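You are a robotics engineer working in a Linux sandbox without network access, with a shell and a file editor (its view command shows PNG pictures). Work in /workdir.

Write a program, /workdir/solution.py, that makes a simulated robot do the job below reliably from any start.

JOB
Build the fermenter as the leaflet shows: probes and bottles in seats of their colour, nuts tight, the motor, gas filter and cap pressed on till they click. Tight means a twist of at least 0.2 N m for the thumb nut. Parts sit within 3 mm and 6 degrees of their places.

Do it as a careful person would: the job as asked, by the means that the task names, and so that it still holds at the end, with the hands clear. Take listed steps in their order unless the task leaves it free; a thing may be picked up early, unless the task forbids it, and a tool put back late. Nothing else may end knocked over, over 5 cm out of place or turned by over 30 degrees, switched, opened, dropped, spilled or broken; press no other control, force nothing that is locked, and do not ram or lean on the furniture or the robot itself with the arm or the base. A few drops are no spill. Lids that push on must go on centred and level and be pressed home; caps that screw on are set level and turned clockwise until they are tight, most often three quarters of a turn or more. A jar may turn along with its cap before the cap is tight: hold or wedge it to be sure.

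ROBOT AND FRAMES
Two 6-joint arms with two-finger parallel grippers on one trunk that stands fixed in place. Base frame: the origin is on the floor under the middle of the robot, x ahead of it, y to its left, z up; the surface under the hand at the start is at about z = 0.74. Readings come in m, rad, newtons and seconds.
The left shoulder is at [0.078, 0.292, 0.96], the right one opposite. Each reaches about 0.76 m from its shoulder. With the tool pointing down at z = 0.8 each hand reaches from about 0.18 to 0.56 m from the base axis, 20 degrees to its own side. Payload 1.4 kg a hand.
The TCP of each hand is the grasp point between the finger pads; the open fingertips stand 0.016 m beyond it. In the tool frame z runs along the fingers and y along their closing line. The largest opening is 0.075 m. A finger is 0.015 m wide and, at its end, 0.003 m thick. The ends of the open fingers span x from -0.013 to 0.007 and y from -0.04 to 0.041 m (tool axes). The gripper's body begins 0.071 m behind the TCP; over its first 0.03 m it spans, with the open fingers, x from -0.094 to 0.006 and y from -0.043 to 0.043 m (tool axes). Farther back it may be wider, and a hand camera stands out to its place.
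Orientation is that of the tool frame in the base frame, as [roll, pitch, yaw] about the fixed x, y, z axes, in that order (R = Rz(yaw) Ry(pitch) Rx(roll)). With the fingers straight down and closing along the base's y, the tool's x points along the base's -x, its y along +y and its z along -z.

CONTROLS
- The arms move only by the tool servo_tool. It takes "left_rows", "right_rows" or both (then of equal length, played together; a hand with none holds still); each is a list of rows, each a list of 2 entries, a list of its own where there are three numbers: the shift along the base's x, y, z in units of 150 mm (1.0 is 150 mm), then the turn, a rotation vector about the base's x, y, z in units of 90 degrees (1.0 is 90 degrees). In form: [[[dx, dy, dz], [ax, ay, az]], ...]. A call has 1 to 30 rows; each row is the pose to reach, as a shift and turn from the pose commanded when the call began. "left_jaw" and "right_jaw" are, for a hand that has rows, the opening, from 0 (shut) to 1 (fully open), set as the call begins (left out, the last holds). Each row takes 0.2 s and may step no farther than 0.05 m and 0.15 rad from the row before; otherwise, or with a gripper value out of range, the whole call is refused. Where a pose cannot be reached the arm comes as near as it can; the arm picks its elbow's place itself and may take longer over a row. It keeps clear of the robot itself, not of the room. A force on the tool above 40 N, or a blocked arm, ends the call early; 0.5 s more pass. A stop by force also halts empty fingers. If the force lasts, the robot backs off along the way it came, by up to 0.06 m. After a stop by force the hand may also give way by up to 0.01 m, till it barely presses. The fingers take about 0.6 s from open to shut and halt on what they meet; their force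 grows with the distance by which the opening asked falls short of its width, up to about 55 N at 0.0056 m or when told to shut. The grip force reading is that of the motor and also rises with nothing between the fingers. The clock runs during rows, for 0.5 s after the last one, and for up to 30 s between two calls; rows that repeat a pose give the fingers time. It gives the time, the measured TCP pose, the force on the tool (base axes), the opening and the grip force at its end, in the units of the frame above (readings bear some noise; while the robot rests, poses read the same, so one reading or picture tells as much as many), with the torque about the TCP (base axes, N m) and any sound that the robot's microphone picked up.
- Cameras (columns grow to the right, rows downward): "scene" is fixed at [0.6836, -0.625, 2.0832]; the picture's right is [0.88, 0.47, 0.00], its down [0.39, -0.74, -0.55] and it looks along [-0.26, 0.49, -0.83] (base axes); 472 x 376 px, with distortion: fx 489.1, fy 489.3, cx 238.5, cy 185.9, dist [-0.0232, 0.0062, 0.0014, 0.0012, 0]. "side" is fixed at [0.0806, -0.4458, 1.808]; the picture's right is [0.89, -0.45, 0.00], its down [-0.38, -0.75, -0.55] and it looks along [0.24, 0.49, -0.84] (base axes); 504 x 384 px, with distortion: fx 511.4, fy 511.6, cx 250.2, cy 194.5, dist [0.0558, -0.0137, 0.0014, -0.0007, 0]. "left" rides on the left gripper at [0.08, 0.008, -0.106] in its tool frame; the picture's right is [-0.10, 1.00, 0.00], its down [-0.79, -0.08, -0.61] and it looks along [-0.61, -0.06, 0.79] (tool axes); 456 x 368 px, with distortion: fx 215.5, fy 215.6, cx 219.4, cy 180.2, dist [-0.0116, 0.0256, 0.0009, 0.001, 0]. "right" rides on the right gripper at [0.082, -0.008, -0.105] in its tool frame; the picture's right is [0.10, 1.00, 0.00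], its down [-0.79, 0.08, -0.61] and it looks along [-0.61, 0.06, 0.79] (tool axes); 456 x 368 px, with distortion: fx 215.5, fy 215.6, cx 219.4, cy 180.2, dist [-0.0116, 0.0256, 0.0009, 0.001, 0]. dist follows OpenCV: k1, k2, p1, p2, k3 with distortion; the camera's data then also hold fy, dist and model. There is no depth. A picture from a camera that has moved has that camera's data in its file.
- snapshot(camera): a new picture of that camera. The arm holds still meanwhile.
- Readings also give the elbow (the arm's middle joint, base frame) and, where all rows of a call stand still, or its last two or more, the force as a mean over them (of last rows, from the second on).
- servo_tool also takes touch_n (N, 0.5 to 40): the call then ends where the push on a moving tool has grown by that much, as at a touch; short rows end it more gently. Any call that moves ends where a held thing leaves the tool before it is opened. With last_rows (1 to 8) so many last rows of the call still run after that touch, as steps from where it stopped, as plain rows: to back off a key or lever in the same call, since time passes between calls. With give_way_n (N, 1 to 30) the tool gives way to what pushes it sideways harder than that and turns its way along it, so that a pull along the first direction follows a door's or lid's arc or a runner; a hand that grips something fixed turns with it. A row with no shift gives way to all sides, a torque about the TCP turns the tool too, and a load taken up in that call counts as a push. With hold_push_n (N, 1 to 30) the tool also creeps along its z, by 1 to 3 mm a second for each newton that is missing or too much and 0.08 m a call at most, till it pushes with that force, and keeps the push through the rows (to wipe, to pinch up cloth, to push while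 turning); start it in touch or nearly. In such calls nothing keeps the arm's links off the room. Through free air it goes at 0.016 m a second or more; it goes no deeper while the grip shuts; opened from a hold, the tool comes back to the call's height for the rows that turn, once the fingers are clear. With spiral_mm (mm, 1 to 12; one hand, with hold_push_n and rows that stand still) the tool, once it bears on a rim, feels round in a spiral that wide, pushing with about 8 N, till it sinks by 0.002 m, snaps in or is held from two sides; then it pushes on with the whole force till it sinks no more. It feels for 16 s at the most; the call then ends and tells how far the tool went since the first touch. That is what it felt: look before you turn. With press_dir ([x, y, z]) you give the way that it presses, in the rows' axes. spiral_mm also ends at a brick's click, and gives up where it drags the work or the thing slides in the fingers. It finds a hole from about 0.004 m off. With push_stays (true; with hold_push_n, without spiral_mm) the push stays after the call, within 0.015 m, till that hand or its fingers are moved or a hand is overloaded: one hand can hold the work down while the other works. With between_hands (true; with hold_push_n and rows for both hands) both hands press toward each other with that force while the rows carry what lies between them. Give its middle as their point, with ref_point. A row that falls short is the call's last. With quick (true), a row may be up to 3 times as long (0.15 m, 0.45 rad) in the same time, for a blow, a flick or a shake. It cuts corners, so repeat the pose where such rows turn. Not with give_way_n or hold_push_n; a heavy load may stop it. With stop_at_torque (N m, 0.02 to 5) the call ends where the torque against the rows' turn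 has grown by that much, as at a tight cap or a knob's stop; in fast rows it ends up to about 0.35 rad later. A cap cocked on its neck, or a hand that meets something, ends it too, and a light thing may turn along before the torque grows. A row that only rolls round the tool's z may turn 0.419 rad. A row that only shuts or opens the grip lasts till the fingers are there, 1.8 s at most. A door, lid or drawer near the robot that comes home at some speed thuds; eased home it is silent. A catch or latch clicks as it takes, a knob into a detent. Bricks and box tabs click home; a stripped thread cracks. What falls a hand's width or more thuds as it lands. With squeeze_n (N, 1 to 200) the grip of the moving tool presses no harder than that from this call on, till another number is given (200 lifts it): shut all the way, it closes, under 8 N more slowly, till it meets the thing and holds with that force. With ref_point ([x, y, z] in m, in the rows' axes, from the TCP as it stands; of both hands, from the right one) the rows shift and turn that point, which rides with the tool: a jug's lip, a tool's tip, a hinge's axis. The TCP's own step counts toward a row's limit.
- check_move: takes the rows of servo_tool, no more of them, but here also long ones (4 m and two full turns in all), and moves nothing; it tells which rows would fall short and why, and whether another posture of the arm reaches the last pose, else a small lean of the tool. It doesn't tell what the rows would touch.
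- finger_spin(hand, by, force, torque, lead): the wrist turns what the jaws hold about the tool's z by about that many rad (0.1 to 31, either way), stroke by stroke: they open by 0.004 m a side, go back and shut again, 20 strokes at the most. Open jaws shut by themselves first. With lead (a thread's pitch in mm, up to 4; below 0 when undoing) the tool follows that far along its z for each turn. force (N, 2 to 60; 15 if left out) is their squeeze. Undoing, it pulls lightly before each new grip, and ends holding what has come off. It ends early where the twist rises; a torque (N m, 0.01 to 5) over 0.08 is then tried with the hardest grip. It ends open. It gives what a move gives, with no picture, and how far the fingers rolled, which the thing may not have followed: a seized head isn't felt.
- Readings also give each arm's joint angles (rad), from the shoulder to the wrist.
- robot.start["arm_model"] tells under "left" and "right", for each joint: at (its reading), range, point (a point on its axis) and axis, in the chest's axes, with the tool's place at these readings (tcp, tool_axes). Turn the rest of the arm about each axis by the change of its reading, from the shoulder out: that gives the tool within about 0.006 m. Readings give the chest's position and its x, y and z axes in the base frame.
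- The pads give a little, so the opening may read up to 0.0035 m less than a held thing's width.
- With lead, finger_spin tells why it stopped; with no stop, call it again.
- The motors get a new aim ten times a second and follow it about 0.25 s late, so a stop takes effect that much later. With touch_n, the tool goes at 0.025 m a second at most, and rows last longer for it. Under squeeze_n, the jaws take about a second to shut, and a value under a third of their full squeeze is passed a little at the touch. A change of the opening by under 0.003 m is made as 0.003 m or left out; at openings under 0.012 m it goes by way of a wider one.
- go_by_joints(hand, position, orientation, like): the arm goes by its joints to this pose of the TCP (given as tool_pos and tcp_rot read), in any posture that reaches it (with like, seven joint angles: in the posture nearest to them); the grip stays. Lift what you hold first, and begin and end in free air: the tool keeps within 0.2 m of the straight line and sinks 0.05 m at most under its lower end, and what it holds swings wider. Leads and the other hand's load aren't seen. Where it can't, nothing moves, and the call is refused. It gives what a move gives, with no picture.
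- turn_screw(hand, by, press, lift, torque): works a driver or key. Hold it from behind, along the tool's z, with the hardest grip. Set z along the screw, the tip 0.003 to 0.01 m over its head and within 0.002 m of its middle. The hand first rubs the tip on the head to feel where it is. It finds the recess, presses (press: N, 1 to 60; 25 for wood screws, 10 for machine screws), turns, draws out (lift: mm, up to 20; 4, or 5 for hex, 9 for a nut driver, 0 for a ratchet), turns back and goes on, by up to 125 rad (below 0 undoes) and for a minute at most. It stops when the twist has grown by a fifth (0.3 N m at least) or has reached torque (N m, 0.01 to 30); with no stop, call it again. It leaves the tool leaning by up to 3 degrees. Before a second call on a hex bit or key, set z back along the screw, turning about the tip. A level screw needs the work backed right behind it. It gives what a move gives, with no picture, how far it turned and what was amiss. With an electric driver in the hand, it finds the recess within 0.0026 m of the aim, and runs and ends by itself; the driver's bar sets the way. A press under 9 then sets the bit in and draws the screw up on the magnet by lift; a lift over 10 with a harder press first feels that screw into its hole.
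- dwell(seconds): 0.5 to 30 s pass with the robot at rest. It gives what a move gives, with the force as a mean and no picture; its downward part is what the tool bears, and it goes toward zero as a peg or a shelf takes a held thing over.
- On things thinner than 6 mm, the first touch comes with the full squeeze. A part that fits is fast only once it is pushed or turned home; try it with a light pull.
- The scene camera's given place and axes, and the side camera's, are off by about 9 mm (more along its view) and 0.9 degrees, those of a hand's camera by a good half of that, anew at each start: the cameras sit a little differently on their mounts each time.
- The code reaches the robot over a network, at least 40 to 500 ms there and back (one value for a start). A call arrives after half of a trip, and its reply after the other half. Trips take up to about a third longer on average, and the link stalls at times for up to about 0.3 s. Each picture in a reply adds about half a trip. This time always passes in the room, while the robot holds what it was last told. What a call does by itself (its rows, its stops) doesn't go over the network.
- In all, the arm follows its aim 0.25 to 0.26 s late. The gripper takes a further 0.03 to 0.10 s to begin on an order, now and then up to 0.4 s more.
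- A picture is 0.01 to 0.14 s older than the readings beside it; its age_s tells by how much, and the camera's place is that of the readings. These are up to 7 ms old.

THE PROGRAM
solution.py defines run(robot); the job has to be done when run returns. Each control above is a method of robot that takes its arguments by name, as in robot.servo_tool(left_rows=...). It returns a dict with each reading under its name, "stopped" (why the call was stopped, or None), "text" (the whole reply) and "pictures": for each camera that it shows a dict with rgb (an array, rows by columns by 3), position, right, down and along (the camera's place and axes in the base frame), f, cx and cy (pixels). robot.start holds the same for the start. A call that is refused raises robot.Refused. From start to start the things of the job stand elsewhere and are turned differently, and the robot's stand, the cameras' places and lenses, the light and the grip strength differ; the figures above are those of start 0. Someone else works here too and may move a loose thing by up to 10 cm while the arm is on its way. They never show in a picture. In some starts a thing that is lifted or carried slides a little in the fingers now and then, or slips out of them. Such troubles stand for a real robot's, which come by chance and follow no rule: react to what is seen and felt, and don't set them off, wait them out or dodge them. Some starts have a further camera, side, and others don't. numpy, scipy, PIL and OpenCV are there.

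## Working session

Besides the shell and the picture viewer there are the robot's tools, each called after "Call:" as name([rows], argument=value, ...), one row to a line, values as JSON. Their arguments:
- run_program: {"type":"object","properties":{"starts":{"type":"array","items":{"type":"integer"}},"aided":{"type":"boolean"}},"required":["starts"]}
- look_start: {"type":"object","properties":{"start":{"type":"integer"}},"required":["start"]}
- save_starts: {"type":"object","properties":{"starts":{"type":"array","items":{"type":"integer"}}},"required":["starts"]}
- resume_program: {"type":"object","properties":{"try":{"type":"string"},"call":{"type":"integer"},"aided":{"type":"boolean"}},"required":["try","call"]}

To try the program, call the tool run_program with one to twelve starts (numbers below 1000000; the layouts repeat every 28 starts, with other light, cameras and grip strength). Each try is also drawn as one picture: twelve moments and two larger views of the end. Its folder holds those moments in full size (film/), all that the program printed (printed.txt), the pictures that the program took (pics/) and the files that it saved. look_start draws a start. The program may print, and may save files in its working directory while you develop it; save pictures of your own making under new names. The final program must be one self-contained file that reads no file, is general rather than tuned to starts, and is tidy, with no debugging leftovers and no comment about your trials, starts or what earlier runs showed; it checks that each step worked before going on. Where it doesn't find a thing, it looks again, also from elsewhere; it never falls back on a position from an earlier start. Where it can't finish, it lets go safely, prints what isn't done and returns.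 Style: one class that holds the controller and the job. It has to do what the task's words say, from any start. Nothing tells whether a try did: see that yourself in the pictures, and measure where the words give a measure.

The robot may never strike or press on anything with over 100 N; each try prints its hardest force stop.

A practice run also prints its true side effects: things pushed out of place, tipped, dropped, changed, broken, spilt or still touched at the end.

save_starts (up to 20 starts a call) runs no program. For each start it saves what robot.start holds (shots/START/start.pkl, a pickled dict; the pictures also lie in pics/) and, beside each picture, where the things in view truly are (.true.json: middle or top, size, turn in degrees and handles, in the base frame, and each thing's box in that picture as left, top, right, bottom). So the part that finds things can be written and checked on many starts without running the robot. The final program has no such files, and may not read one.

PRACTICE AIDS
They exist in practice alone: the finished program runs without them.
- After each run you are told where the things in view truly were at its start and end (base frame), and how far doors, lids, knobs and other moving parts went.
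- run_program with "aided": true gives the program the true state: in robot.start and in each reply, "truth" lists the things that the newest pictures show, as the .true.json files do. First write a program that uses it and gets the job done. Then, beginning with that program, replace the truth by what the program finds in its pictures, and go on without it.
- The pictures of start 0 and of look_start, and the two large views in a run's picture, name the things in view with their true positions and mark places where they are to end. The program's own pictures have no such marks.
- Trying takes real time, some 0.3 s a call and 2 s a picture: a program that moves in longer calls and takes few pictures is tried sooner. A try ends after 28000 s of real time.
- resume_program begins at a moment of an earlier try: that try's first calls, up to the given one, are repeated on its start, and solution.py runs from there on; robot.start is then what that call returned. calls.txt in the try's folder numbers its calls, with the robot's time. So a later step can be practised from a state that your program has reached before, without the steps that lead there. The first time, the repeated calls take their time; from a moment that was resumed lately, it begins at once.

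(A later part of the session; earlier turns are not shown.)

```bash
cd /workdir && cat src/g_motion.py src/h_search.py
```

```text
    # ------------------------------------------------------------ moving an arm

    def play(self, arm, aims, opening=None, **options):
        """Sends joint aims as rows of tool poses."""
        if arm.calls_in_step is None:
            self.fall_in_step(arm)
        aims = np.clip(aims, arm.chain.low, arm.chain.high)
        aims = even_rows(arm.chain, [arm.aim, *aims], (140 if options.get("quick") else 47) * MM)
        if opening is not None:
            options[arm.name + "_jaw"] = float(np.clip(opening / FULL_OPENING, 0, 1))
        arm.parked = False
        for batch in np.array_split(aims, (len(aims) + 29) // 30):
            start, tools = forward(arm.chain, arm.aim), forward(arm.chain, batch)
            shifts, turns = tools[:, :3, 3] - start[:3, 3], rotation_vector(tools @ inverse(start))
            options[arm.name + "_rows"] = np.stack([shifts / 0.15, turns / (90 * DEG)], 1).tolist()
            reply = self.robot.servo_tool(**options)
            self.read(reply)
            arm.aim, arm.calls_in_step = batch[-1], arm.calls_in_step + 1
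            if reply["stopped"] or any("out of reach" in key for key in reply):
                arm.calls_in_step = None
                require(not reply["stopped"], reply["stopped"])
                break

    def fall_in_step(self, arm):
        """Rows count from the commanded pose, which is never read, so now and then it is set to a known one."""
        arm.aim, arm.calls_in_step = np.clip(self.aims_for(arm, arm.joints), arm.chain.low, arm.chain.high), 0
        tool = forward(arm.chain, arm.aim)
        angles = Rotation.from_matrix(tool[:3, :3]).as_euler("xyz")
        try:
            self.read(self.robot.go_by_joints(hand=arm.name, position=tool[:3, 3].tolist(),
                                              orientation=angles.tolist(), like=np.insert(arm.aim, 2, 0).tolist()))
        except self.robot.Refused:
            arm.calls_in_step = CALLS_IN_STEP

    def aims_for(self, arm, joints, ways=0.0, push=0.0):
        """Where the soft joints are aimed so as to bear what is held, push down, and slide some ways."""
        weight, middle = 0.0, PINCH
        if arm.held:
            weight, middle = arm.held.part.weight, apply(arm.held.local, UP * arm.held.shape.centre[2])
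        strain = (weight - push) * joint_rates(arm.chain, joints, middle)[..., 2] / STIFFNESS
        levers = joint_rates(arm.chain, joints, HAND_MIDDLE)[..., 2]
        lag = (FRICTION_LAG + LAG_PER_LEVER * abs(levers)) * (1 + weight / 25) * np.where(ways > 0, *arm.drag)
        return joints + strain + DROOP_PER_LEVER * levers + ways * lag

    def glide(self, arm, path, stride, opening=None, free=True):
        """Follows a path of joint angles with each aim ahead by its joint's friction, which free moves measure."""
        rows = even_rows(arm.chain, [arm.joints, *path], stride)
        steps = np.diff([arm.joints, *rows], axis=0)
        aims, rest = self.aims_for(arm, rows, np.clip(steps / 0.0008, -1, 1)), self.aims_for(arm, rows[-1])
        self.play(arm, [*aims, aims[-1], aims[-1], rest], opening)
        if free and len(rows) > 2:
            steady = np.array([(steps[-3:] > 0.004).all(0), (steps[-3:] < -0.004).all(0)])
            short = np.clip((rows[-1] - arm.joints) / (aims[-1] - rest + 1e-9), -0.4, 0.4)
            arm.drag = np.clip(arm.drag + (0.1 if arm.held else 0.3) * short * steady, 0.3, 2)

    def slide(self, arm, goal, stride=10 * MM, opening=None, free=True):
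        """Moves the tool straight to a pose."""
        start = frame_of(arm.tool)
        move = inverse(start) @ goal
        shares = np.linspace(0, 1, int(length(move[:3, 3]) / stride) + 2)[1:]
        tools = np.array([start @ pose(share * move[:3, 3], share * rotation_vector(move)) for share in shares])
        self.glide(arm, self.joints_for(arm, tools), 1.2 * stride, opening, free)

    def steer(self, arm, miss, tolerance, joints=WRIST[:2]):
        """Nudges wrist joints, which yield smoothly to short pulses, till a function of the tool pose is near zero."""
        for count in range(8):
            misses = np.array([miss(tool) for tool in self.tools_at(arm, arm.joints + 1e-3 * np.eye(7, 6))])
            if length(misses[6]) < tolerance * (1 + count / 8):
                break
            wanted, before = np.zeros(6), arm.joints
            wanted[joints] = np.clip(np.linalg.solve((misses[joints] - misses[6]).T, -1e-3 * misses[6]), -0.04, 0.04)
            ways = np.sign(wanted) * (abs(wanted) > min(2 * tolerance, 0.9 * abs(wanted).max()))
            pulse = ways * (abs(wanted) / 0.7 + np.where(ways > 0, *arm.breakaway))
            self.play(arm, self.aims_for(arm, before) + np.outer((1, 1, 0.3), pulse))
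            short = np.clip(1.1 * (wanted - arm.joints + before) * ways, -0.005, 0.005)
            arm.breakaway = np.clip(arm.breakaway + short * [ways > 0, ways < 0], 0.001, 0.03)

    def set_jaws(self, arm, opening, squeeze=200):
        """Moves the fingers while the arm rests without strain."""
        self.play(arm, [arm.joints] * (8 if opening == 0 else 4), opening, squeeze_n=squeeze)

    def reliefs(self, without=None, fitted=()):
        """Height maps of what stands on the table, as it is now or once some more parts are fitted."""
        things = [thing for thing in self.things if (thing.known or thing in fitted) and thing is not without
                  and all(thing is not arm.held for arm in self.arms)]
        for thing in things:
            frame = self.final_frame(thing) if thing in fitted else frame_of(thing)
            if abs((frame - thing.top_frame) * (0.1, 0.1, 0.1, 1)).max() > 0.5 * MM:
                thing.top, thing.top_frame = top_view(thing.shape, frame), frame
        return reliefs_of(thing.top for thing in things)

    def hazard(self, arm, joints, opening, reliefs, passing=False):
        """The cost of how near the arm comes to things, at each of some joint angles."""
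        points, shares = hand_points(opening)
        tools, moves = self.tools_at(arm, joints), link_moves(arm.chain, joints)
        cost = crowding(reliefs, scatter(tools, points), 1.0 if passing else shares)
        cost += crowding(reliefs, scatter(arm.stand.local @ moves[ELBOW], forearm_points(arm.chain)))
        near = np.flatnonzero(tools[:, 0, 3] < 0.33)
        as_read = scatter(moves[-1][near] @ arm.chain.tool, points)
        room = (abs(as_read - TRUNK_MIDDLE) - TRUNK_GUARD).max(2).min(1)
        cost[near] += np.where(room < 0, CROWDING_COST[-1], np.interp(room, (0, 15 * MM), (6, 0)))
        if not passing:
            cost += np.minimum(crowding(reliefs, scatter(tools, SIGHT_LINE)) / 10, 2.5)
        elif arm.held:
            cost += crowding(reliefs, scatter(tools @ arm.held.local, arm.held.shape.skin))
        return cost

    def awkwardness(self, arm, tools, opening, reliefs, passing=False):
        """The cost of tool poses, for the joints and for what stands near; infinite where one won't do."""
        joints = self.joints_for(arm, tools)
        room = joint_room(arm.chain, joints)
        cost = np.where(room > 0.04, 5 * np.clip(1 - room / 0.25, 0, 1) ** 2, np.inf)
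        cost += 4 * (joints[:, 4] - np.pi / 2) ** 2
        for batch in np.array_split(np.flatnonzero(room > 0.04), len(tools) // 300 + 1):
            if len(batch):
                cost[batch] += self.hazard(arm, joints[batch], opening, reliefs, passing)
        return np.where(cost < CROWDING_COST[-1], cost, np.inf)

    def travel(self, arm, goal, opening=None):
        """Takes the tool up, across and down to a pose, with the other arm out of the way."""
        for other in self.arms:
            if other is not arm:
                self.park(other)
        self.cross(arm, goal, opening)
        if length((frame_of(arm.tool) - goal)[:3, 3]) > 30 * MM:
            self.cross(arm, goal, opening)
        require(length((frame_of(arm.tool) - goal)[:3, 3]) < 40 * MM, "the arm fell short")

    def park(self, arm):
        if not arm.parked:
            side = np.sign(arm.chain.points[0, 1])
            self.cross(arm, pose((0.22, 0.56 * side, 1.04)) @ pointing(side, 0.3))
            arm.parked = True

    def ladder(self, arm, tool, opening, reliefs):
        """Joint angles that lift the tool in steps, with the hazard up to each. The steps go aside from what
        stands close, and lean the tool outward where reach runs short."""
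        rungs, hazards = [self.joints_for(arm, tool)], [0]
        while tool[2, 3] < 1.2:
            foot = apply(tool @ arm.held.local, (0, 0, 0)) if arm.held else tool[:3, 3]
            across = unit(np.cross(UP, foot - arm.chain.points[0]))
            tools = RUNGS[:, None] @ hinge(across, -np.arange(0, 20, 2) * DEG, foot) @ tool
            within = joint_room(arm.chain, self.joints_for(arm, tools)) > 0.04
            ways = np.flatnonzero(within.any(1))
            if not len(ways):
                break
            tools = tools[ways, within.argmax(1)[ways]]
            joints = self.joints_for(arm, tools)
            costs = self.hazard(arm, joints, opening, reliefs, True) + np.where(ways, 0.5, 0.02)
            tool = tools[costs.argmin()]
            rungs.append(joints[costs.argmin()])
            hazards.append(hazards[-1] + costs.min())
        return np.array(rungs), hazards

    def cross(self, arm, goal, opening=None):
        if arm.calls_in_step is None or arm.calls_in_step >= CALLS_IN_STEP:
            self.fall_in_step(arm)
        arm.breakaway = np.full((2, 6), 0.009 + 0.001 * (arm.held.part.weight if arm.held else 0))
        start, reliefs, width = frame_of(arm.tool), self.reliefs(), opening or arm.opening
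        (up, climb), (down, descent) = self.ladder(arm, start, width, reliefs), self.ladder(arm, goal, width, reliefs)
        routes = {}
        for height in np.arange(min(start[2, 3], goal[2, 3]), 1.25, RUNG):
            i, j = (int(np.clip(round((height - tool[2, 3]) / RUNG), 0, len(rungs) - 1))
                    for tool, rungs in ((start, up), (goal, down)))
            hazard = self.hazard(arm, even_rows(arm.chain, [up[i], down[j]], 12 * MM), width, reliefs, True)
            routes[i, j] = climb[i] + 5 * hazard.sum() + descent[j]
            if not hazard.any():
                break
        i, j = min(routes, key=routes.get)
        self.glide(arm, [*up[1:i + 1], *down[j::-1]], 35 * MM, opening)

    # ------------------------------------------------------------ finding things

    def best_view(self, arm, spots, wanted, earlier=(), low=0.98):
        """The high pose, unlike some earlier ones, that shows most of the wanted spots, and how well it shows each."""
        count, shoulder = 900, arm.chain.points[0]
        bearing, radius, height, twist, tilt = self.random.uniform((-1.3, 0.2, low, -1.7, -0.3),
                                                                   (1.3, 0.5, low + 0.08, 1.7, 0.6), (count, 5)).T
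        tools = pointing(bearing + twist, tilt) @ hinge((1, 0, 0), self.random.uniform(-0.4, 0.4, count))
        tools[:, :3, 3] = np.c_[shoulder[0] + radius * np.cos(bearing), shoulder[1] + radius * np.sin(bearing), height]
        reliefs = self.reliefs()
        tools = tools[self.awkwardness(arm, tools, FULL_OPENING, reliefs, True) < 2.5]
        shown = visibility(tools @ arm.camera.local, spots, reliefs[..., 0])
        gain = shown @ wanted
        for joints in earlier:
            gain *= np.minimum(length((self.joints_for(arm, tools) - joints) * (1, 1, 1, 1, 2, 1)), 1.5)
        return tools[gain.argmax()], shown[gain.argmax()]

    def inspect(self, thing, unlike=None):
        """Takes a close, slanting look at a thing, from another side than some earlier view."""
        middle, reliefs = apply(frame_of(thing), thing.shape.centre), self.reliefs()
        heading, tilt, roll, distance = self.random.uniform((-2.8, 0.1, -0.5, 0.05), (2.8, 0.9, 0.5, 0.22), (900, 4)).T
        tools = pose(middle) @ pointing(heading, tilt) @ hinge((1, 0, 0), roll)
        tools[:, :3, 3] -= tools[:, :3, 2] * (distance + thing.shape.reach)[:, None]
        cameras, top = tools @ self.arms[0].camera.local, np.r_[middle[:2], heights_at(reliefs[..., 3], middle)]
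        sides, shown = unit(cameras[:, :3, 3] - middle), visibility(cameras, top[None], self.reliefs(thing)[..., 0])
        costs = 25 * distance + 12 * abs(sides[:, 2] - 0.5) - 20 * shown[:, 0]
        if unlike:
            costs -= 6 * length(sides - unit(unlike.camera[:3, 3] - middle))
        costs = costs + [self.awkwardness(arm, tools, FULL_OPENING, reliefs, True) + arm.parked for arm in self.arms]
        require(np.isfinite(costs.min()), "no camera can get near it")
        side, best = np.unravel_index(costs.argmin(), costs.shape)
        self.travel(self.arms[side], tools[best], FULL_OPENING)
        return self.look(self.arms[side])

    def keep(self, view, sought=None):
        """Keeps a view for finding things, tied to the base."""
        view.open, view.anchor = open_table(view, self.scene(view, sought)), inverse(frame_of(self.base)) @ view.camera
        self.views = self.views[-19:] + [view]

    def observe_fingers(self, arm, view):
        fingers, palm = view.hand
        rates, spread = self.spread_in_view(arm, arm.tool, frame_of(arm.tool))
        spread += doubt(0.2, 3)
        fit = fit_shape(view, fingers, frame_of(arm.tool), spread, [(palm, frame_of(arm.tool))])
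        if fit.support > 0.5:
            self.correct(rates, spread, fit)
            view.camera, view.tool = frame_of(arm.camera), inverse(arm.camera.local)

    def calibrate(self, arm):
        """Learns an arm's errors from views of its own fingers and of the base."""
        spots, earlier = np.mgrid[-0.1:0.11:0.04, -0.14:0.15:0.04, 0.05:0.06].reshape(3, -1).T, []
        for _ in range(14):
            middle = frame_of(self.base)[:3, 3] if self.base.known else (0.38, self.random.uniform(0, 0.2), TABLE_Z)
            self.travel(arm, self.best_view(arm, middle + spots, np.ones(len(spots)), earlier)[0], FULL_OPENING)
            view = self.look(arm)
            self.observe_fingers(arm, view)
            if not self.base.known:
                self.keep(view)
                if self.locate(self.base):
                    self.observe(arm, view, self.base)
                self.base.known, self.views = self.base.seen, []
            if self.base.seen:
                self.observe(arm, view, self.trunk)
                self.keep(view)
                earlier.append(arm.joints)
            if len(earlier) == 4:
                return
        raise RuntimeError("the base is not to be seen")

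    def weigh(self, thing, frame, spread):
        """Fits a thing near a pose to the kept views. Returns how well they bear it out, and the fitted pose."""
        trust = evidence = count = 0
        for view in sorted(self.views, key=lambda view: remoteness(view, thing.shape, frame)):
            if remoteness(view, thing.shape, frame) > 0.5 or count == (4 if thing.part else 8):
                break
            to_thing = adjoint(inverse(frame))
            unsure = spread + (doubt(1.2, 4) if self.base.known else to_thing @ view.spread @ to_thing.T)
            fit = fit_shape(view, thing.shape, frame, unsure, self.scene(view, thing))
            trust, evidence = trust + fit.support * fit.evidence, evidence + fit.evidence
            count += fit.evidence > 0
            if fit.support > 0.4:
                gain = spread @ inverse(np.eye(6) + fit.information @ unsure)
                frame = frame @ pose(*(gain @ fit.pull).reshape(2, 3))
                spread = spread - 0.8 * gain @ fit.information @ spread
            if count == 2 and trust < 0.1 * evidence:
                break
        return trust / (evidence + 4), frame

    def candidates(self, thing):
        """Poses at which a thing may be, with the node that each rests on and how unsure it is."""
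        part = thing.part
        if part and thing.parent and (part.parent == "base" or self.named(part.parent).placed):
            home = self.home_berth(thing)
            yield home.parent, frame_of(home), doubt((2, 2, 4), (40, 40, 0), pose(thing.shape.centre))
        if part and part.hangs and self.rack.known:
            for berth in self.rack_berths(thing):
                yield self.rack, frame_of(berth), doubt((1, 1, 0.3), (15, 15, 0), pose(UP * part.hangs))
        taken, reach = self.reliefs(self.trunk)[..., 0] > TABLE_Z + MM, (5, 5, 0.2) if part else (15, 25, 0)
        if thing is self.leaflet:
            taken[:map_cells(apply(frame_of(self.base), self.base.shape.high))[0]] = True
        for attitude in [np.eye(4)] + (part.lies if part else []):
            lying, sway = abs(attitude[2, 2]) < 0.9, 1.3 / thing.shape.reach
            headings = np.arange(-24, 25, 3) if not part else np.arange(0, 360, 6 if lying or part.keyed else 360)
            turn = (0, sway, max(60, 5 * sway)) if lying else (0, 0, 60 * (len(headings) > 1))
            spread = doubt(reach, turn, inverse(attitude))
            for frame in likely_places(self.views, thing.shape, attitude, headings * DEG, taken, 5):
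                yield self.base if self.base.known else None, frame, spread

    def tumbles(self, thing):
        """The ways in which a small thing can rest where it is, as candidates."""
        spot = pose((*apply(frame_of(thing), thing.shape.centre)[:2], TABLE_Z))
        for attitude in [np.eye(4)] + thing.part.lies:
            lying = abs(attitude[2, 2]) < 0.9
            spread = doubt((3, 3, 0.3), (0, 60 * lying, 200 * lying), inverse(attitude))
            for heading in range(0, 360, 30 if lying else 360):
                yield self.base, spot @ hinge(UP, heading * DEG) @ attitude, spread

    def locate(self, thing, candidates=None):
        """Looks for a thing in the kept views."""
        for view in self.views:
            view.camera = frame_of(self.base) @ view.anchor
        best = Record(score=0)
        for parent, frame, spread in candidates or self.candidates(thing):
            score, frame = self.weigh(thing, frame, spread)
            if score > best.score:
                best = Record(score=score, parent=parent, frame=frame, spread=spread)
            if score > 0.6 and thing is not self.leaflet and not candidates:
                break
        thing.hunch = best.frame[:3, 3] if best.score > 0.2 else None
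        if best.score > 0.42:
            self.attach(thing, best.parent, inverse(frame_of(best.parent)) @ best.frame,
                        best.spread * (4 if thing is self.base else 1))
            thing.known, thing.play = True, best.spread if thing.part else None
            for view in self.views:
                view.open = np.minimum(view.open, open_table(view, [(thing.shape, best.frame)]))
        return thing.known

    def locate_all(self):
        for name in SEARCH_ORDER:
            for thing in self.things:
                if thing.name == name and not thing.known:
                    self.locate(thing)

    def survey(self, sought, middle, extent, limit):
        """Looks over the table from ever new places, around a point first, until some things are found."""
        (x0, y0), (x1, y1) = WORK_AREA
        spots = np.mgrid[x0:x1:0.025, y0:y1:0.025, TABLE_Z + 0.012:1].reshape(3, -1).T
        wanted = 1 / (1 + length((spots - middle)[:, :2] / extent) ** 6)
        for view in self.views:
            wanted *= 1 - 0.6 * visibility(view.camera[None], spots, self.reliefs()[..., 0])[0]
        next_try = 0.45 * wanted.sum()
        for count in range(limit):
            wanted *= heights_at(self.reliefs()[..., 3], spots) < spots[:, 2] + 5 * MM
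            low = 0.89 if count > 10 and count % 2 else 0.98
            offers = [(arm, *self.best_view(arm, spots, wanted, low=low)) for arm in self.arms if not arm.held]
            arm, tool, shown = max(offers, key=lambda offer: offer[2] @ wanted / (1 + offer[0].parked))
            self.travel(arm, tool, FULL_OPENING)
            self.keep(self.look(arm))
            wanted *= 1 - 0.7 * shown
            if len(self.views) > 1 and (wanted.sum() < next_try or count % 5 == 4):
                self.locate_all()
                if all(thing.known for thing in sought):
                    return
                for thing in sought:
                    if not thing.known and thing.hunch is not None:
                        wanted[length(spots - thing.hunch).argsort()[:4]] += 0.1 * wanted.sum()
                next_try = 0.55 * wanted.sum()

    def search(self, thing):
        """Looks afresh for a thing, from where it was last known outward, and closely at how a small one rests."""
        self.views = []
        self.survey([thing], frame_of(thing)[:3, 3], 0.12 if thing.parent else 1.0, 30)
        require(thing.known, "it is nowhere to be seen")
        if len(thing.part.lies) > 1:
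            self.views, view = [], None
            for _ in range(2):
                view = self.inspect(thing, view)
                self.keep(view, thing)
            thing.known = False
            require(self.locate(thing, self.tumbles(thing)), "what looked like it is something else")
```

```bash
cd /workdir && sed -n 1,290p src/i_job.py
```

```text
    # ------------------------------------------------------------ planning

    def named(self, name):
        return next(thing for thing in self.things if thing.name == name)

    def home_berth(self, thing):
        part = thing.part
        return make_berth(self.named(part.parent), pose(part.seat), part.gates, part.clear, home=True)

    def final_frame(self, thing):
        return self.final_frame(self.named(thing.part.parent)) @ pose(thing.part.seat) if thing.part else frame_of(thing)

    def rack_berths(self, thing):
        taken = [other.local[1, 3] for other in self.parts if other.known and other.parent is self.rack]
        holes = [hole * MM for hole in ([WIDE_HOLE] if thing.name == "stirrer" else RACK_HOLES)]
        gates = [(height, RACK_TOP * MM) for height, _ in thing.part.gates]
        return [make_berth(self.rack, pose((0, hole, RACK_TOP * MM - thing.part.hangs)), gates)
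                for hole in holes if all(abs(hole - y) > 20 * MM for y in taken)]

    def table_berths(self, thing, reliefs, attitude=np.eye(4)):
        """Free places on the table: some between the arms and some near the thing."""
        seats = self.random.uniform((-0.2, -0.6, 0), (0.2, 0.55, 0), (1500, 3))
        spots, radius = apply(frame_of(self.base), seats), length(apply(attitude, thing.shape.skin)[:, :2]).max()
        rim = np.array([(*polar(radius * share, angle), 0) for share in (0.5, 1) for angle in range(0, 360, 30)])
        free = heights_at(reliefs[..., -1], spots[:, None] + rim).max(1) < TABLE_Z + MM
        free &= spots[:, 0] - radius > 0.2
        shared = np.max([length(spots - arm.chain.points[0]) for arm in self.arms], 0)
        berths = []
        for distance, count in ((shared, 10), (length(spots - frame_of(thing)[:3, 3]), 6)):
            for _ in range(count):
                if free.any():
                    seat = seats[np.where(free, distance, np.inf).argmin()]
                    free &= length(seats - seat) > 0.04
                    berths.append(make_berth(self.base, pose(seat, UP * self.random.uniform(1.6, 4.7)) @ attitude))
        return berths

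    def handling_costs(self, arm, frames, holds, rise, opening, reliefs):
        """The cost of holding a part at a pose and above it, for each hold and each of some poses."""
        tools = (frames @ holds[:, None]).reshape(-1, 4, 4)
        costs = np.where((tools[:, 2, 2] < 0.05) & (abs(tools[:, 2, 1]) < 0.45), 0, np.inf)
        for lift in (rise, 0, rise / 2):
            left = np.flatnonzero(np.isfinite(costs))
            if len(left):
                here = self.awkwardness(arm, lifted(tools[left], lift), opening, reliefs)
                costs[left] = np.maximum(costs[left], here)
        return costs.reshape(len(holds), -1)

    def berthing_costs(self, arm, thing, berth, holds, reliefs):
        part = thing.part
        spins, drop = SPINS[:1] if berth.home and part.keyed else SPINS, part.drop * berth.home
        return self.handling_costs(arm, raised(frame_of(berth), drop) @ hinge(UP, spins), holds, berth.rise - drop,
                                   part.width + part.release, reliefs)

    def rise_from_rest(self, thing):
        """How far a thing has to be lifted to come clear of where it rests."""
        if thing.parent is self.rack:
            return thing.part.hangs + 12 * MM
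        home = self.home_berth(thing)
        if home.parent.known and length(self.place_in(home, thing)[:2]) < 10 * MM:
            return home.rise
        return 30 * MM

    def takings(self, thing, frame, rise, reliefs, cramped=False):
        """For each arm and hold, the least cost of taking a thing at a pose, and the turn about it that does so.
        In a cramped place the fingers open less, and may come at a small thing aslant."""
        part = thing.part
        holds, drawbacks = grips(part, is_upright(frame))
        spins = np.arange(0, 360, 360 if part.keyed else 7.5 if cramped else 15)
        rolls = np.arange(-24, 25, 8) if cramped and thing.shape.reach < 30 * MM else [0]
        spins, rolls = np.transpose(list(itertools.product(spins, rolls)))
        turns = hinge(UP, spins * DEG) @ hinge((1, 0, 0), rolls * DEG, UP * part.pinch)
        opening = part.width + (min(part.spare, 9 * MM) if cramped else part.spare)
        costs = np.array([self.handling_costs(arm, frame @ turns, holds, rise, opening, reliefs) for arm in self.arms])
        costs += drawbacks[:, None] + np.square(rolls / 12) + 2 * cramped
        costs += self.whim * (1 + np.cos(3 * spins * DEG + self.random.uniform(0, 2 * np.pi, (2, 1, 1))))
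        return Record(holds=holds, costs=costs.min(2), turns=turns[costs.argmin(2)], opening=opening)

    def takings_from_rest(self, thing, reliefs):
        if any(arm.held is thing for arm in self.arms):
            costs = np.array([[0 if arm.held else np.inf] for arm in self.arms])
            return Record(holds=inverse(thing.local)[None], costs=costs, turns=costs, opening=None)
        place = thing, frame_of(thing), self.rise_from_rest(thing), reliefs
        roomy = self.takings(*place)
        if roomy.costs.min() < DETOUR_COST:
            return roomy
        return min(roomy, self.takings(*place, cramped=True), key=lambda takings: takings.costs.min())

    def best_move(self, thing, takings, berth, reliefs, *further):
        costs = takings.costs.copy()
        for (arm, cost), stop in itertools.product(zip(self.arms, costs), [berth, *further]):
            usable = np.isfinite(cost)
            if usable.any():
                cost[usable] += self.berthing_costs(arm, thing, stop, takings.holds[usable], reliefs).min(1)
        side, hold = np.unravel_index(costs.argmin(), costs.shape)
        return Record(cost=costs.min(), arm=self.arms[side], hold=takings.holds[hold], turn=takings.turns[side, hold],
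                      opening=takings.opening, berth=berth)

    def plan(self, thing):
        """The arm, the hold and the berth for a thing's next move: home, or where it can be taken anew."""
        part, reliefs, home = thing.part, self.reliefs(thing), self.home_berth(thing)
        takings, uprightness = self.takings_from_rest(thing, reliefs), frame_of(thing)[2, 2]
        best, least = self.best_move(thing, takings, home, reliefs), takings.costs.min() + DETOUR_COST + 2
        attitudes = [np.eye(4), *part.lies[:1], resting(thing.shape, -20)]
        for attitude in attitudes[:1 + (uprightness < 0.9) + (uprightness < -0.5)]:
            if best.cost <= least:
                break
            stands = is_upright(attitude)
            holds = grips(part, stands)[0]
            onward = np.array([self.berthing_costs(arm, thing, home, holds, reliefs).min(1) for arm in self.arms])
            if not stands:
                onward = np.minimum(onward, DETOUR_COST * np.where(holds[:, 2, 2] < -0.5, 3, 6))
            berths = self.rack_berths(thing) if part.hangs and stands else self.table_berths(thing, reliefs, attitude)
            for berth in berths:
                if best.cost < least + onward.min():
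                    break
                move = self.best_move(thing, takings, berth, reliefs)
                if move.cost < best.cost:
                    anew = self.takings(thing, frame_of(berth), berth.rise, reliefs)
                    move.cost += DETOUR_COST + (anew.costs + onward).min()
                    best = cheapest([best, move]) or best
        return best

    def plan_ahead(self, thing):
        """A move out of a place where the growing fermenter would keep the hands from a thing, if that pays."""
        later = self.reliefs(thing, self.parts[:self.parts.index(thing)])
        staying = self.takings_from_rest(thing, later).costs.min()
        if staying < 2 * DETOUR_COST:
            return None
        reliefs = self.reliefs(thing)
        takings = self.takings_from_rest(thing, reliefs)
        if not takings.costs.min() + DETOUR_COST < staying:
            return None
        moves = [self.best_move(thing, takings, berth, reliefs) for berth in self.table_berths(thing, reliefs)]
        for move in moves:
            move.cost += self.takings(thing, frame_of(move.berth), move.berth.rise, later).costs.min()
        return cheapest(move for move in moves if move.cost < staying)

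    def plan_fishing(self, nut):
        """A move that sets the tip of a probe into the bore of a nut, and the berth to which it then draws the nut."""
        reliefs, frame, ends = self.reliefs(nut), frame_of(nut), []
        for distance, angle in itertools.product((0.05, 0.08, 0.12, 0.17), range(0, 360, 20)):
            end = pose((*polar(distance, angle), 0)) @ frame
            if heights_at(reliefs[..., 4], np.linspace(frame, end, 20)[3:, :3, 3]).max() < TABLE_Z + MM:
                berth = make_berth(None, pose((*end[:2, 3], TABLE_Z + 6 * MM)))
                ends.append(Record(berth=berth, cost=self.takings(nut, end, RUNG, reliefs).costs.min() + 40 * distance))
        bore = make_berth(None, pose((*frame[:2, 3], TABLE_Z + 6 * MM)), [(0, TABLE_Z + nut.shape.height)])
        bore.parent, bore.local = nut, inverse(frame) @ bore.local
        moves = []
        for probe in (thing for thing in map(self.named, ("yellow probe", "black tube")) if thing.known):
            reliefs = self.reliefs(probe)
            takings = self.takings_from_rest(probe, reliefs)
            for end in sorted(ends, key=lambda end: end.cost)[:6]:
                move = self.best_move(probe, takings, bore, reliefs, end.berth)
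                moves.append(Record(probe=probe, move=move, end=end.berth, cost=move.cost + end.cost))
        return cheapest(moves)

    # ------------------------------------------------------------ taking and putting

    def take(self, thing, move):
        arm, part, rise = move.arm, thing.part, self.rise_from_rest(thing)

        def goal(lift=0.0):
            return lifted(frame_of(thing) @ move.turn @ move.hold, lift)

        def excess(tool):
            return apply(tool - goal(), PINCH)[2]

        def miss(tool):
            return apply(tool - goal(max(excess(tool), 0)), PINCH)[:2]

        over = apply(frame_of(thing), thing.shape.skin)[:, 2].max() - apply(goal(), PINCH)[2] + 14 * MM
        self.travel(arm, goal(over + 22 * MM), move.opening)
        self.look(arm)
        require(not thing.missed, "it is not where it was")
        if move.opening < part.width + 10 * MM:
            self.slide(arm, goal(over + 3 * MM))
            self.look(arm)
            self.steer(arm, miss, 0.7 * MM)
        self.slide(arm, goal(), 7 * MM)
        if abs(excess(frame_of(arm.tool))) > 1.8 * MM:
            self.dip(arm, PINCH, excess(frame_of(arm.tool)))
        require(excess(frame_of(arm.tool)) < 6 * MM, "the fingers met something")
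        self.steer(arm, miss, MM)
        if abs(excess(frame_of(arm.tool))) > 2.5 * MM:
            self.dip(arm, PINCH, excess(frame_of(arm.tool)))
        self.set_jaws(arm, 0, SQUEEZE)
        require(self.is_gripped(arm, thing) and arm.opening < part.width + 3 * MM, "the fingers missed it")
        slip = pose(-PINCH) @ inverse(frame_of(arm.tool)) @ goal() @ pose(PINCH)
        pinch = pose(PINCH + slip[:3, 3] * (1, 0, 1), rotation_vector(slip) * (0, 1, 0))
        local = pinch @ inverse(move.hold @ pose(PINCH))
        self.attach(thing, arm.tool, local, doubt(0.7, 25, move.hold @ pose(PINCH)))
        arm.held, thing.play = thing, doubt((3, 0.5, 3), (30, 90, 30), move.hold @ pose(PINCH))
        self.lift(arm, rise)

    def lift(self, arm, rise):
        """Lifts what was just gripped, out from under the trunk if need be, and eases it off where it catches."""
        outward = np.clip(0.18 - apply(frame_of(arm.held), arm.held.shape.skin)[:, 0].min(), 0, 0.06)
        clear = pose((outward, 0, rise)) @ frame_of(arm.tool)
        self.slide(arm, clear, 15 * MM, free=False)
        for aside in 2 * TRIALS[2:6]:
            if clear[2, 3] - frame_of(arm.tool)[2, 3] > 14 * MM:
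                self.slide(arm, pose((*aside, -4 * MM)) @ frame_of(arm.tool), free=False)
                self.slide(arm, pose((*aside, 0)) @ clear, 6 * MM, free=False)
        self.check_hold(arm)

    def is_gripped(self, arm, thing):
        return arm.opening > max(thing.part.width - 5 * MM, MM)

    def check_hold(self, arm):
        require(self.is_gripped(arm, arm.held), "it slipped out of the fingers")
        self.look(arm)

    def put(self, arm, berth):
        self.bring(arm, berth)
        self.thread(arm, berth, lambda: self.seat(arm, berth))
        self.let_go(arm, berth)

    def spin_costs(self, arm, berth):
        """The cost of each spin at which the held part can be set into a berth, with some allowance for its hold."""
        holds = np.array([raised(inverse(arm.held.local), lift) for lift in (0, 3 * MM)])
        costs = self.berthing_costs(arm, arm.held, berth, holds, self.reliefs()).min(0)
        require(np.isfinite(costs.min()), "it can't be put there as it is held")
        return costs

    def bring(self, arm, berth):
        berth.spin, self.clicked = SPINS[self.spin_costs(arm, berth).argmin()], False
        self.travel(arm, self.tool_over(berth, arm.held, berth.rise))
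        self.check_hold(arm)

    def thread(self, arm, berth, finish):
        """Takes the held part through the gates of a berth, the last one again and again till a finish succeeds."""
        for gate in berth.gates:
            entries = (self.enter(arm, berth, *gate, trial) for trial in range(len(TRIALS)))
            require(any(entered and (gate is not berth.gates[-1] or finish()) for entered in entries),
                    "it would not go in")
        require(berth.gates or finish(), "something is in the way")

    def tool_over(self, berth, thing, lift):
        return raised(frame_of(berth), lift) @ hinge(UP, berth.spin) @ inverse(thing.local)

    def place_in(self, berth, thing):
        return (frame_of(thing) - frame_of(berth))[:3, 3]

    def enter(self, arm, berth, height, entry, trial):
        """Tries to get the held part through a narrow place. The wrist aims it, a little aside in later trials.
        Then the shoulder alone dips it, since the other joints stick exactly where they are."""
        thing = arm.held
        keyed, spot = berth.home and thing.part.keyed, apply(thing.local, UP * height)

        def miss(tool):
            place = inverse(frame_of(berth)) @ tool @ thing.local
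            sweep = joint_rates(arm.chain, arm.joints, spot)[SHOULDER, :3]
            landing = apply(place, UP * height) - sweep * (place[2, 3] - entry) / sweep[2]
            return np.r_[landing[:2] - TRIALS[trial], [0.08 * rotation_vector(place)[2]] * keyed]

        def gap():
            return self.place_in(berth, thing)[2] - entry

        if not 0 < gap() < 25 * MM:
            self.slide(arm, self.tool_over(berth, thing, entry + 11 * MM), free=False)
        if gap() > 7 * MM:
            self.dip(arm, spot, gap() - 5 * MM)
        if trial % 3 < 2 - (trial > 2):
            self.steer(arm, miss, 1.2 * MM, WRIST[:2 + keyed])
            self.check_hold(arm)
        self.steer(arm, miss, thing.part.aim, WRIST[:2 + keyed])
        self.dip(arm, spot, gap() + 7 * MM)
        return gap() < -2.5 * MM

    def dip(self, arm, spot, depth):
        """Lowers a point of the tool by the shoulder alone."""
        change = -depth / joint_rates(arm.chain, arm.joints, spot)[SHOULDER, 2] * np.eye(6)[SHOULDER]
        shares = np.r_[np.linspace(0, 1, int(abs(depth) / (4 * MM)) + 2)[1:], 1, 1]
        self.play(arm, self.aims_for(arm, arm.joints, np.sign(change)) + np.outer(shares, change))

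    def seat(self, arm, berth):
        """Takes the held part all the way down. Returns whether it got there, and clicked if it should."""
        thing, part = arm.held, arm.held.part
        drop, loose, clicks = (part.drop, part.loose, part.clicks) if berth.home else (0, False, False)
        self.slide(arm, self.tool_over(berth, thing, drop or 5 * MM * loose), 8 * MM, free=False)
        if loose:
            self.check_hold(arm)
            self.steer(arm, lambda tool: (tool @ thing.local - frame_of(berth))[:2, 3], 0.7 * MM)
            if drop:
                return self.place_in(berth, thing)[2] < drop + 10 * MM
            self.slide(arm, raised(frame_of(arm.tool), -self.place_in(berth, thing)[2]), 2 * MM, free=False)
        self.press(arm, FIRM_PUSH if clicks else LIGHT_PUSH if berth.gates else 1.5)
        return self.clicked if clicks else self.place_in(berth, thing)[2] < (2.5 if berth.gates else 8) * MM
```

```bash
cd /workdir && sed -n 290,560p src/i_job.py
```

```text
    def press(self, arm, force):
        """Pushes the held part straight down, harder each time, up to a force or a click. The soft arm has to
        be aimed so far beyond the part that the robot may take it for blocked, which does no harm."""
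        for push in np.linspace(0, force, int(force / 9) + 2)[1:]:
            if not self.clicked:
                ways = np.linalg.solve(joint_rates(arm.chain, arm.joints, PINCH).T, (0, 0, -1, 0, 0, 0))
                aim = self.aims_for(arm, arm.joints, np.clip(ways, -1, 1), push)
                with contextlib.suppress(RuntimeError):
                    self.play(arm, [*np.linspace(arm.aim, aim, 4)[1:], aim])
        self.play(arm, [arm.joints])

    def let_go(self, arm, berth):
        thing, part = arm.held, arm.held.part
        fall = self.place_in(berth, thing)[2] if berth.home and part.drop else 0
        local = inverse(frame_of(berth.parent)) @ raised(frame_of(thing), -fall)
        if not berth.gates:
            local = pose((*local[:2, 3], berth.local[2, 3]), berth.local[:3, :3]) @ hinge(UP, berth.spin)
        self.set_jaws(arm, arm.opening + part.release)
        arm.held, thing.placed = None, berth.home
        thing.play = doubt(3, (30, 30, 30 * part.keyed), pose(UP * part.pinch))
        self.attach(thing, berth.parent, local, thing.play / 4)
        if berth.parent.part:
            self.covariance[berth.parent.slot, berth.parent.slot] += doubt((0.5, 0.5, 0.1), 1)
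        self.slide(arm, raised(frame_of(arm.tool), thing.shape.height - part.pinch + 35 * MM), free=False)
        self.look(arm)
        if not berth.home and (thing.missed or local[2, 2] < -0.1):
            self.lose(thing)

    def stow(self, arm):
        """Puts what a hand holds away, in the rack or on the table."""
        thing, reliefs = arm.held, self.reliefs()
        takings = self.takings_from_rest(thing, reliefs)
        upright = self.rack_berths(thing) if thing.part.hangs else self.table_berths(thing, reliefs)
        for berths in [upright] + [self.table_berths(thing, reliefs, attitude) for attitude in thing.part.lies]:
            move = cheapest(self.best_move(thing, takings, berth, reliefs) for berth in berths)
            if move:
                return self.put(arm, move.berth)
        raise RuntimeError(f"there is no place for the {thing.name}")

    # ------------------------------------------------------------ the nuts

    def fish(self, nut):
        """Draws a nut that no hand can get at into the open, with the tip of a probe in its bore."""
        fishing = self.plan_fishing(nut)
        require(fishing, "no hand can get at it")
        probe, arm, bore, end = fishing.probe, fishing.move.arm, fishing.move.berth, fishing.end
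        self.take(probe, fishing.move)
        self.bring(arm, bore)
        self.thread(arm, bore, lambda: True)
        self.dip(arm, probe.local[:3, 3], self.place_in(bore, probe)[2])
        end.spin = SPINS[(self.spin_costs(arm, end) + 8 * abs(wrap(SPINS - bore.spin))).argmin()]
        self.slide(arm, self.tool_over(end, probe, 0), 6 * MM, free=False)
        drawn = pose((*self.place_in(bore, probe)[:2], 0)) @ frame_of(nut)
        self.attach(nut, self.base, inverse(frame_of(self.base)) @ drawn, doubt((3, 3, 0.3), 1))
        self.slide(arm, raised(frame_of(arm.tool), bore.rise), free=False)
        self.check_hold(arm)
        self.stow(arm)
        self.lose(nut)

    def plan_stroke(self, nut):
        """The arm, the hold and a long clockwise run of spins by which a nut can be turned."""
        holds, drawbacks = grips(nut.part, True)
        reliefs, strokes, counts = self.reliefs(nut), [], np.arange(1, 13)
        for arm in self.arms:
            for hold, drawback, costs in zip(holds, drawbacks,
                                             self.berthing_costs(arm, nut, self.home_berth(nut), holds, reliefs)):
                for first, spin in enumerate(SPINS):
                    cost = np.maximum.accumulate(np.roll(costs, -first))[counts] + drawback / 2 + 60 / counts
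                    sweep = SPINS[counts[cost.argmin()]]
                    strokes.append(Record(cost=cost.min() + arm.parked, arm=arm, hold=hold, middle=spin + sweep / 2,
                                          sweep=sweep))
        require(cheapest(strokes), "no arm can turn it")
        return cheapest(strokes)

    def turn(self, arm, tools, opening=None, **options):
        """Sets the fingers, if an opening is given, then sweeps quickly through some tool poses."""
        path = self.joints_for(arm, tools)
        aims = self.aims_for(arm, path, np.clip(np.gradient(path, axis=0) / 0.0008, -1, 1))
        pause = [self.aims_for(arm, arm.joints)] * (0 if opening is None else 2)
        self.play(arm, [*pause, *aims, aims[-1], aims[-1]], opening, quick=True, **options)

    def screw(self, nut, turns, pace, squeeze):
        """Turns a nut clockwise stroke by stroke, feeling its twist after each angle of pace. Returns whether it
        became tight: the twist, of which the wrist's friction makes up to 0.1 N m, is high or stays fairly high."""
        stroke, berth = self.plan_stroke(nut), self.home_berth(nut)
        arm, opening = stroke.arm, nut.part.width + 12 * MM
        strokes = int(np.ceil(2 * np.pi * turns / stroke.sweep))
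        first, last = stroke.middle + np.pi * turns / strokes * np.array([1, -1])

        def tools(start, end):
            spins = np.linspace(start, end, int(abs(end - start) / 0.36) + 2)
            return raised(frame_of(berth), self.place_in(berth, nut)[2]) @ hinge(UP, spins) @ stroke.hold

        self.travel(arm, raised(tools(first, last)[0], 30 * MM), opening)
        self.look(arm)
        self.slide(arm, tools(first, last)[0], 7 * MM)
        spin, twists, tight = first, [0], False
        while strokes and not tight:
            if spin == last:
                self.turn(arm, tools(last, first), opening, squeeze_n=200)
                spin = first
            end = spin - pace if spin - last > 1.4 * pace else last
            self.turn(arm, tools(spin, end), 0 if spin == first else None, squeeze_n=squeeze)
            nut.local = raised(nut.local, THREAD_PITCH * (end - spin) / (2 * np.pi))
            twists.append(arm.moment[2])
            tight = twists[-1] > TIGHT_TWIST or sum(twist > SLIPPING_TWIST for twist in twists[-8:]) > 5
            spin, strokes = end, strokes - (end == last)
            pace = 0.18 if twists[-1] > 0.16 and pace < 1 else pace
        self.set_jaws(arm, opening)
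        self.slide(arm, raised(frame_of(arm.tool), 30 * MM), free=False)
        self.covariance[nut.slot, nut.slot] += doubt((0.3, 0.3, 2), 5)
        self.look(arm)
        return tight

    def run_down(self, nut):
        """Runs a nut down till it nearly meets the head, which one tight nut alone would tip."""
        for _ in range(4):
            gap = self.place_in(self.home_berth(nut), nut)[2] + THREAD_LENGTH
            if gap < 2 * MM:
                return
            self.screw(nut, min(gap, THREAD_LENGTH) / THREAD_PITCH - 0.35, np.inf, 15)
        raise RuntimeError("it does not run down its thread")

    def tighten(self, nuts):
        """Tightens the nuts in turn, and once more since each eases the others."""
        for pace, nut in itertools.product((0.45, 0.18), nuts):
            require(self.screw(nut, 3, pace, SQUEEZE), "it does not get tight")

    # ------------------------------------------------------------ the job

    def lose(self, thing):
        self.attach(thing, self.base, inverse(frame_of(self.base)) @ frame_of(thing), 0)
        thing.known = False

    def recover(self, thing):
        """Gets the hands clear after a mishap and sees whether a thing is still held, still in its place, or lost."""
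        for arm in self.arms:
            if arm.held and not self.is_gripped(arm, arm.held):
                self.lose(arm.held)
                arm.held = None
            if not arm.parked and not arm.held:
                self.withdraw(arm, thing)
            if not arm.parked:
                self.look(arm)
                if thing.known and not thing.seen and not thing.placed and not arm.held:
                    self.lose(thing)
            if arm.held and arm.held is not thing:
                self.stow(arm)

    def withdraw(self, arm, thing=None):
        """Opens a hand a little and lifts it off a thing."""
        self.set_jaws(arm, min(arm.opening + 5 * MM, FULL_OPENING))
        rungs = self.ladder(arm, frame_of(arm.tool), arm.opening, self.reliefs(thing))[0]
        self.glide(arm, rungs[:3], 20 * MM, free=False)

    def persist(self, thing, action):
        """Does something to a thing. Whenever it goes wrong, starts over from what the cameras show, a little
        differently each time."""
        for attempt in range(ATTEMPTS):
            self.whim = max(attempt - 1, 0) / 2
            try:
                if attempt:
                    self.recover(thing)
                return action(thing)
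            except self.troubles as trouble:
                print(f"{thing.name}: {trouble}")
        raise RuntimeError(f"gave up on the {thing.name}")

    def carry(self, thing, move):
        if not move.arm.held:
            self.take(thing, move)
        self.put(move.arm, move.berth)

    def set_aside(self, thing):
        if not thing.known:
            self.search(thing)
        move = self.plan_ahead(thing)
        if move:
            self.carry(thing, move)
        for arm in self.arms:
            if arm.held:
                self.stow(arm)

    def sits_home(self, thing):
        place = inverse(frame_of(self.home_berth(thing))) @ frame_of(thing)
        return length(apply(place - np.eye(4), thing.shape.centre)) < 4.5 * MM and place[2, 2] > np.cos(5 * DEG)

    def check_seat(self, thing):
        """Sees whether a part that was felt to go home still sits there now that the fingers are off it."""
        view = None
        for _ in range(3):
            if not thing.seen:
                view = self.inspect(thing, view)
        thing.placed = self.sits_home(thing) and not thing.missed
        if thing.missed:
            self.lose(thing)

    def bring_home(self, thing):
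        for _ in range(6):
            if not thing.known:
                self.search(thing)
                thing.placed = self.sits_home(thing) and not thing.part.clicks
            if thing.placed:
                return
            move = self.plan(thing)
            if np.isfinite(move.cost):
                self.carry(thing, move)
            else:
                require(thing.name == "nut" and abs(frame_of(thing)[2, 2]) > 0.9, "no arm can bring it to its place")
                self.fish(thing)
            if thing.placed and not thing.part.clicks and not thing.part.drop:
                self.check_seat(thing)
        require(thing.placed, "it does not sit in its place")

    def fit(self, thing):
        self.bring_home(thing)
        if thing.name == "nut":
            self.run_down(thing)
            nuts = [other for other in self.parts if other.name == "nut"]
            if thing is nuts[-1]:
                self.tighten(nuts)
        thing.done = True

    def prepare(self):
        for arm in self.arms:
            tool = frame_of(arm.tool)
            if tool[2, 3] < 0.98:
                self.slide(arm, raised(tool, 0.99 - tool[2, 3]), 25 * MM)
        for arm in self.arms:
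            self.calibrate(arm)
        self.locate(self.rack)
        self.locate(self.leaflet)
        self.survey(self.things, frame_of(self.base)[:3, 3], (0.33, 0.62), 20)

    def assemble(self):
        for thing in self.parts:
            if thing.name in ("vessel", "head") and not thing.done:
                for other in self.parts[self.parts.index(thing) + 1:]:
                    if other.known and other.parent is self.base:
                        self.persist(other, self.set_aside)
            self.persist(thing, self.fit)

    def retire(self):
        """Puts down whatever is still held and takes both hands clear."""
        for arm in sorted(self.arms, key=lambda arm: not arm.held):
            for _ in range(3):
                with contextlib.suppress(*self.troubles):
                    if arm.held and self.is_gripped(arm, arm.held):
                        self.stow(arm)
            with contextlib.suppress(*self.troubles):
                if arm.held:
                    self.lose(arm.held)
                    arm.held = None
                if not arm.parked:
                    self.withdraw(arm)
                    self.park(arm)

    def build(self):
        try:
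            self.prepare()
            self.assemble()
        except self.troubles as trouble:
            print(f"Stopped: {trouble}")
        self.retire()
        undone = [thing.name for thing in self.parts if not thing.done]
        print("Not done: " + ", ".join(undone) if undone else "The fermenter is built.")


def run(robot):
    Builder(robot).build()
```

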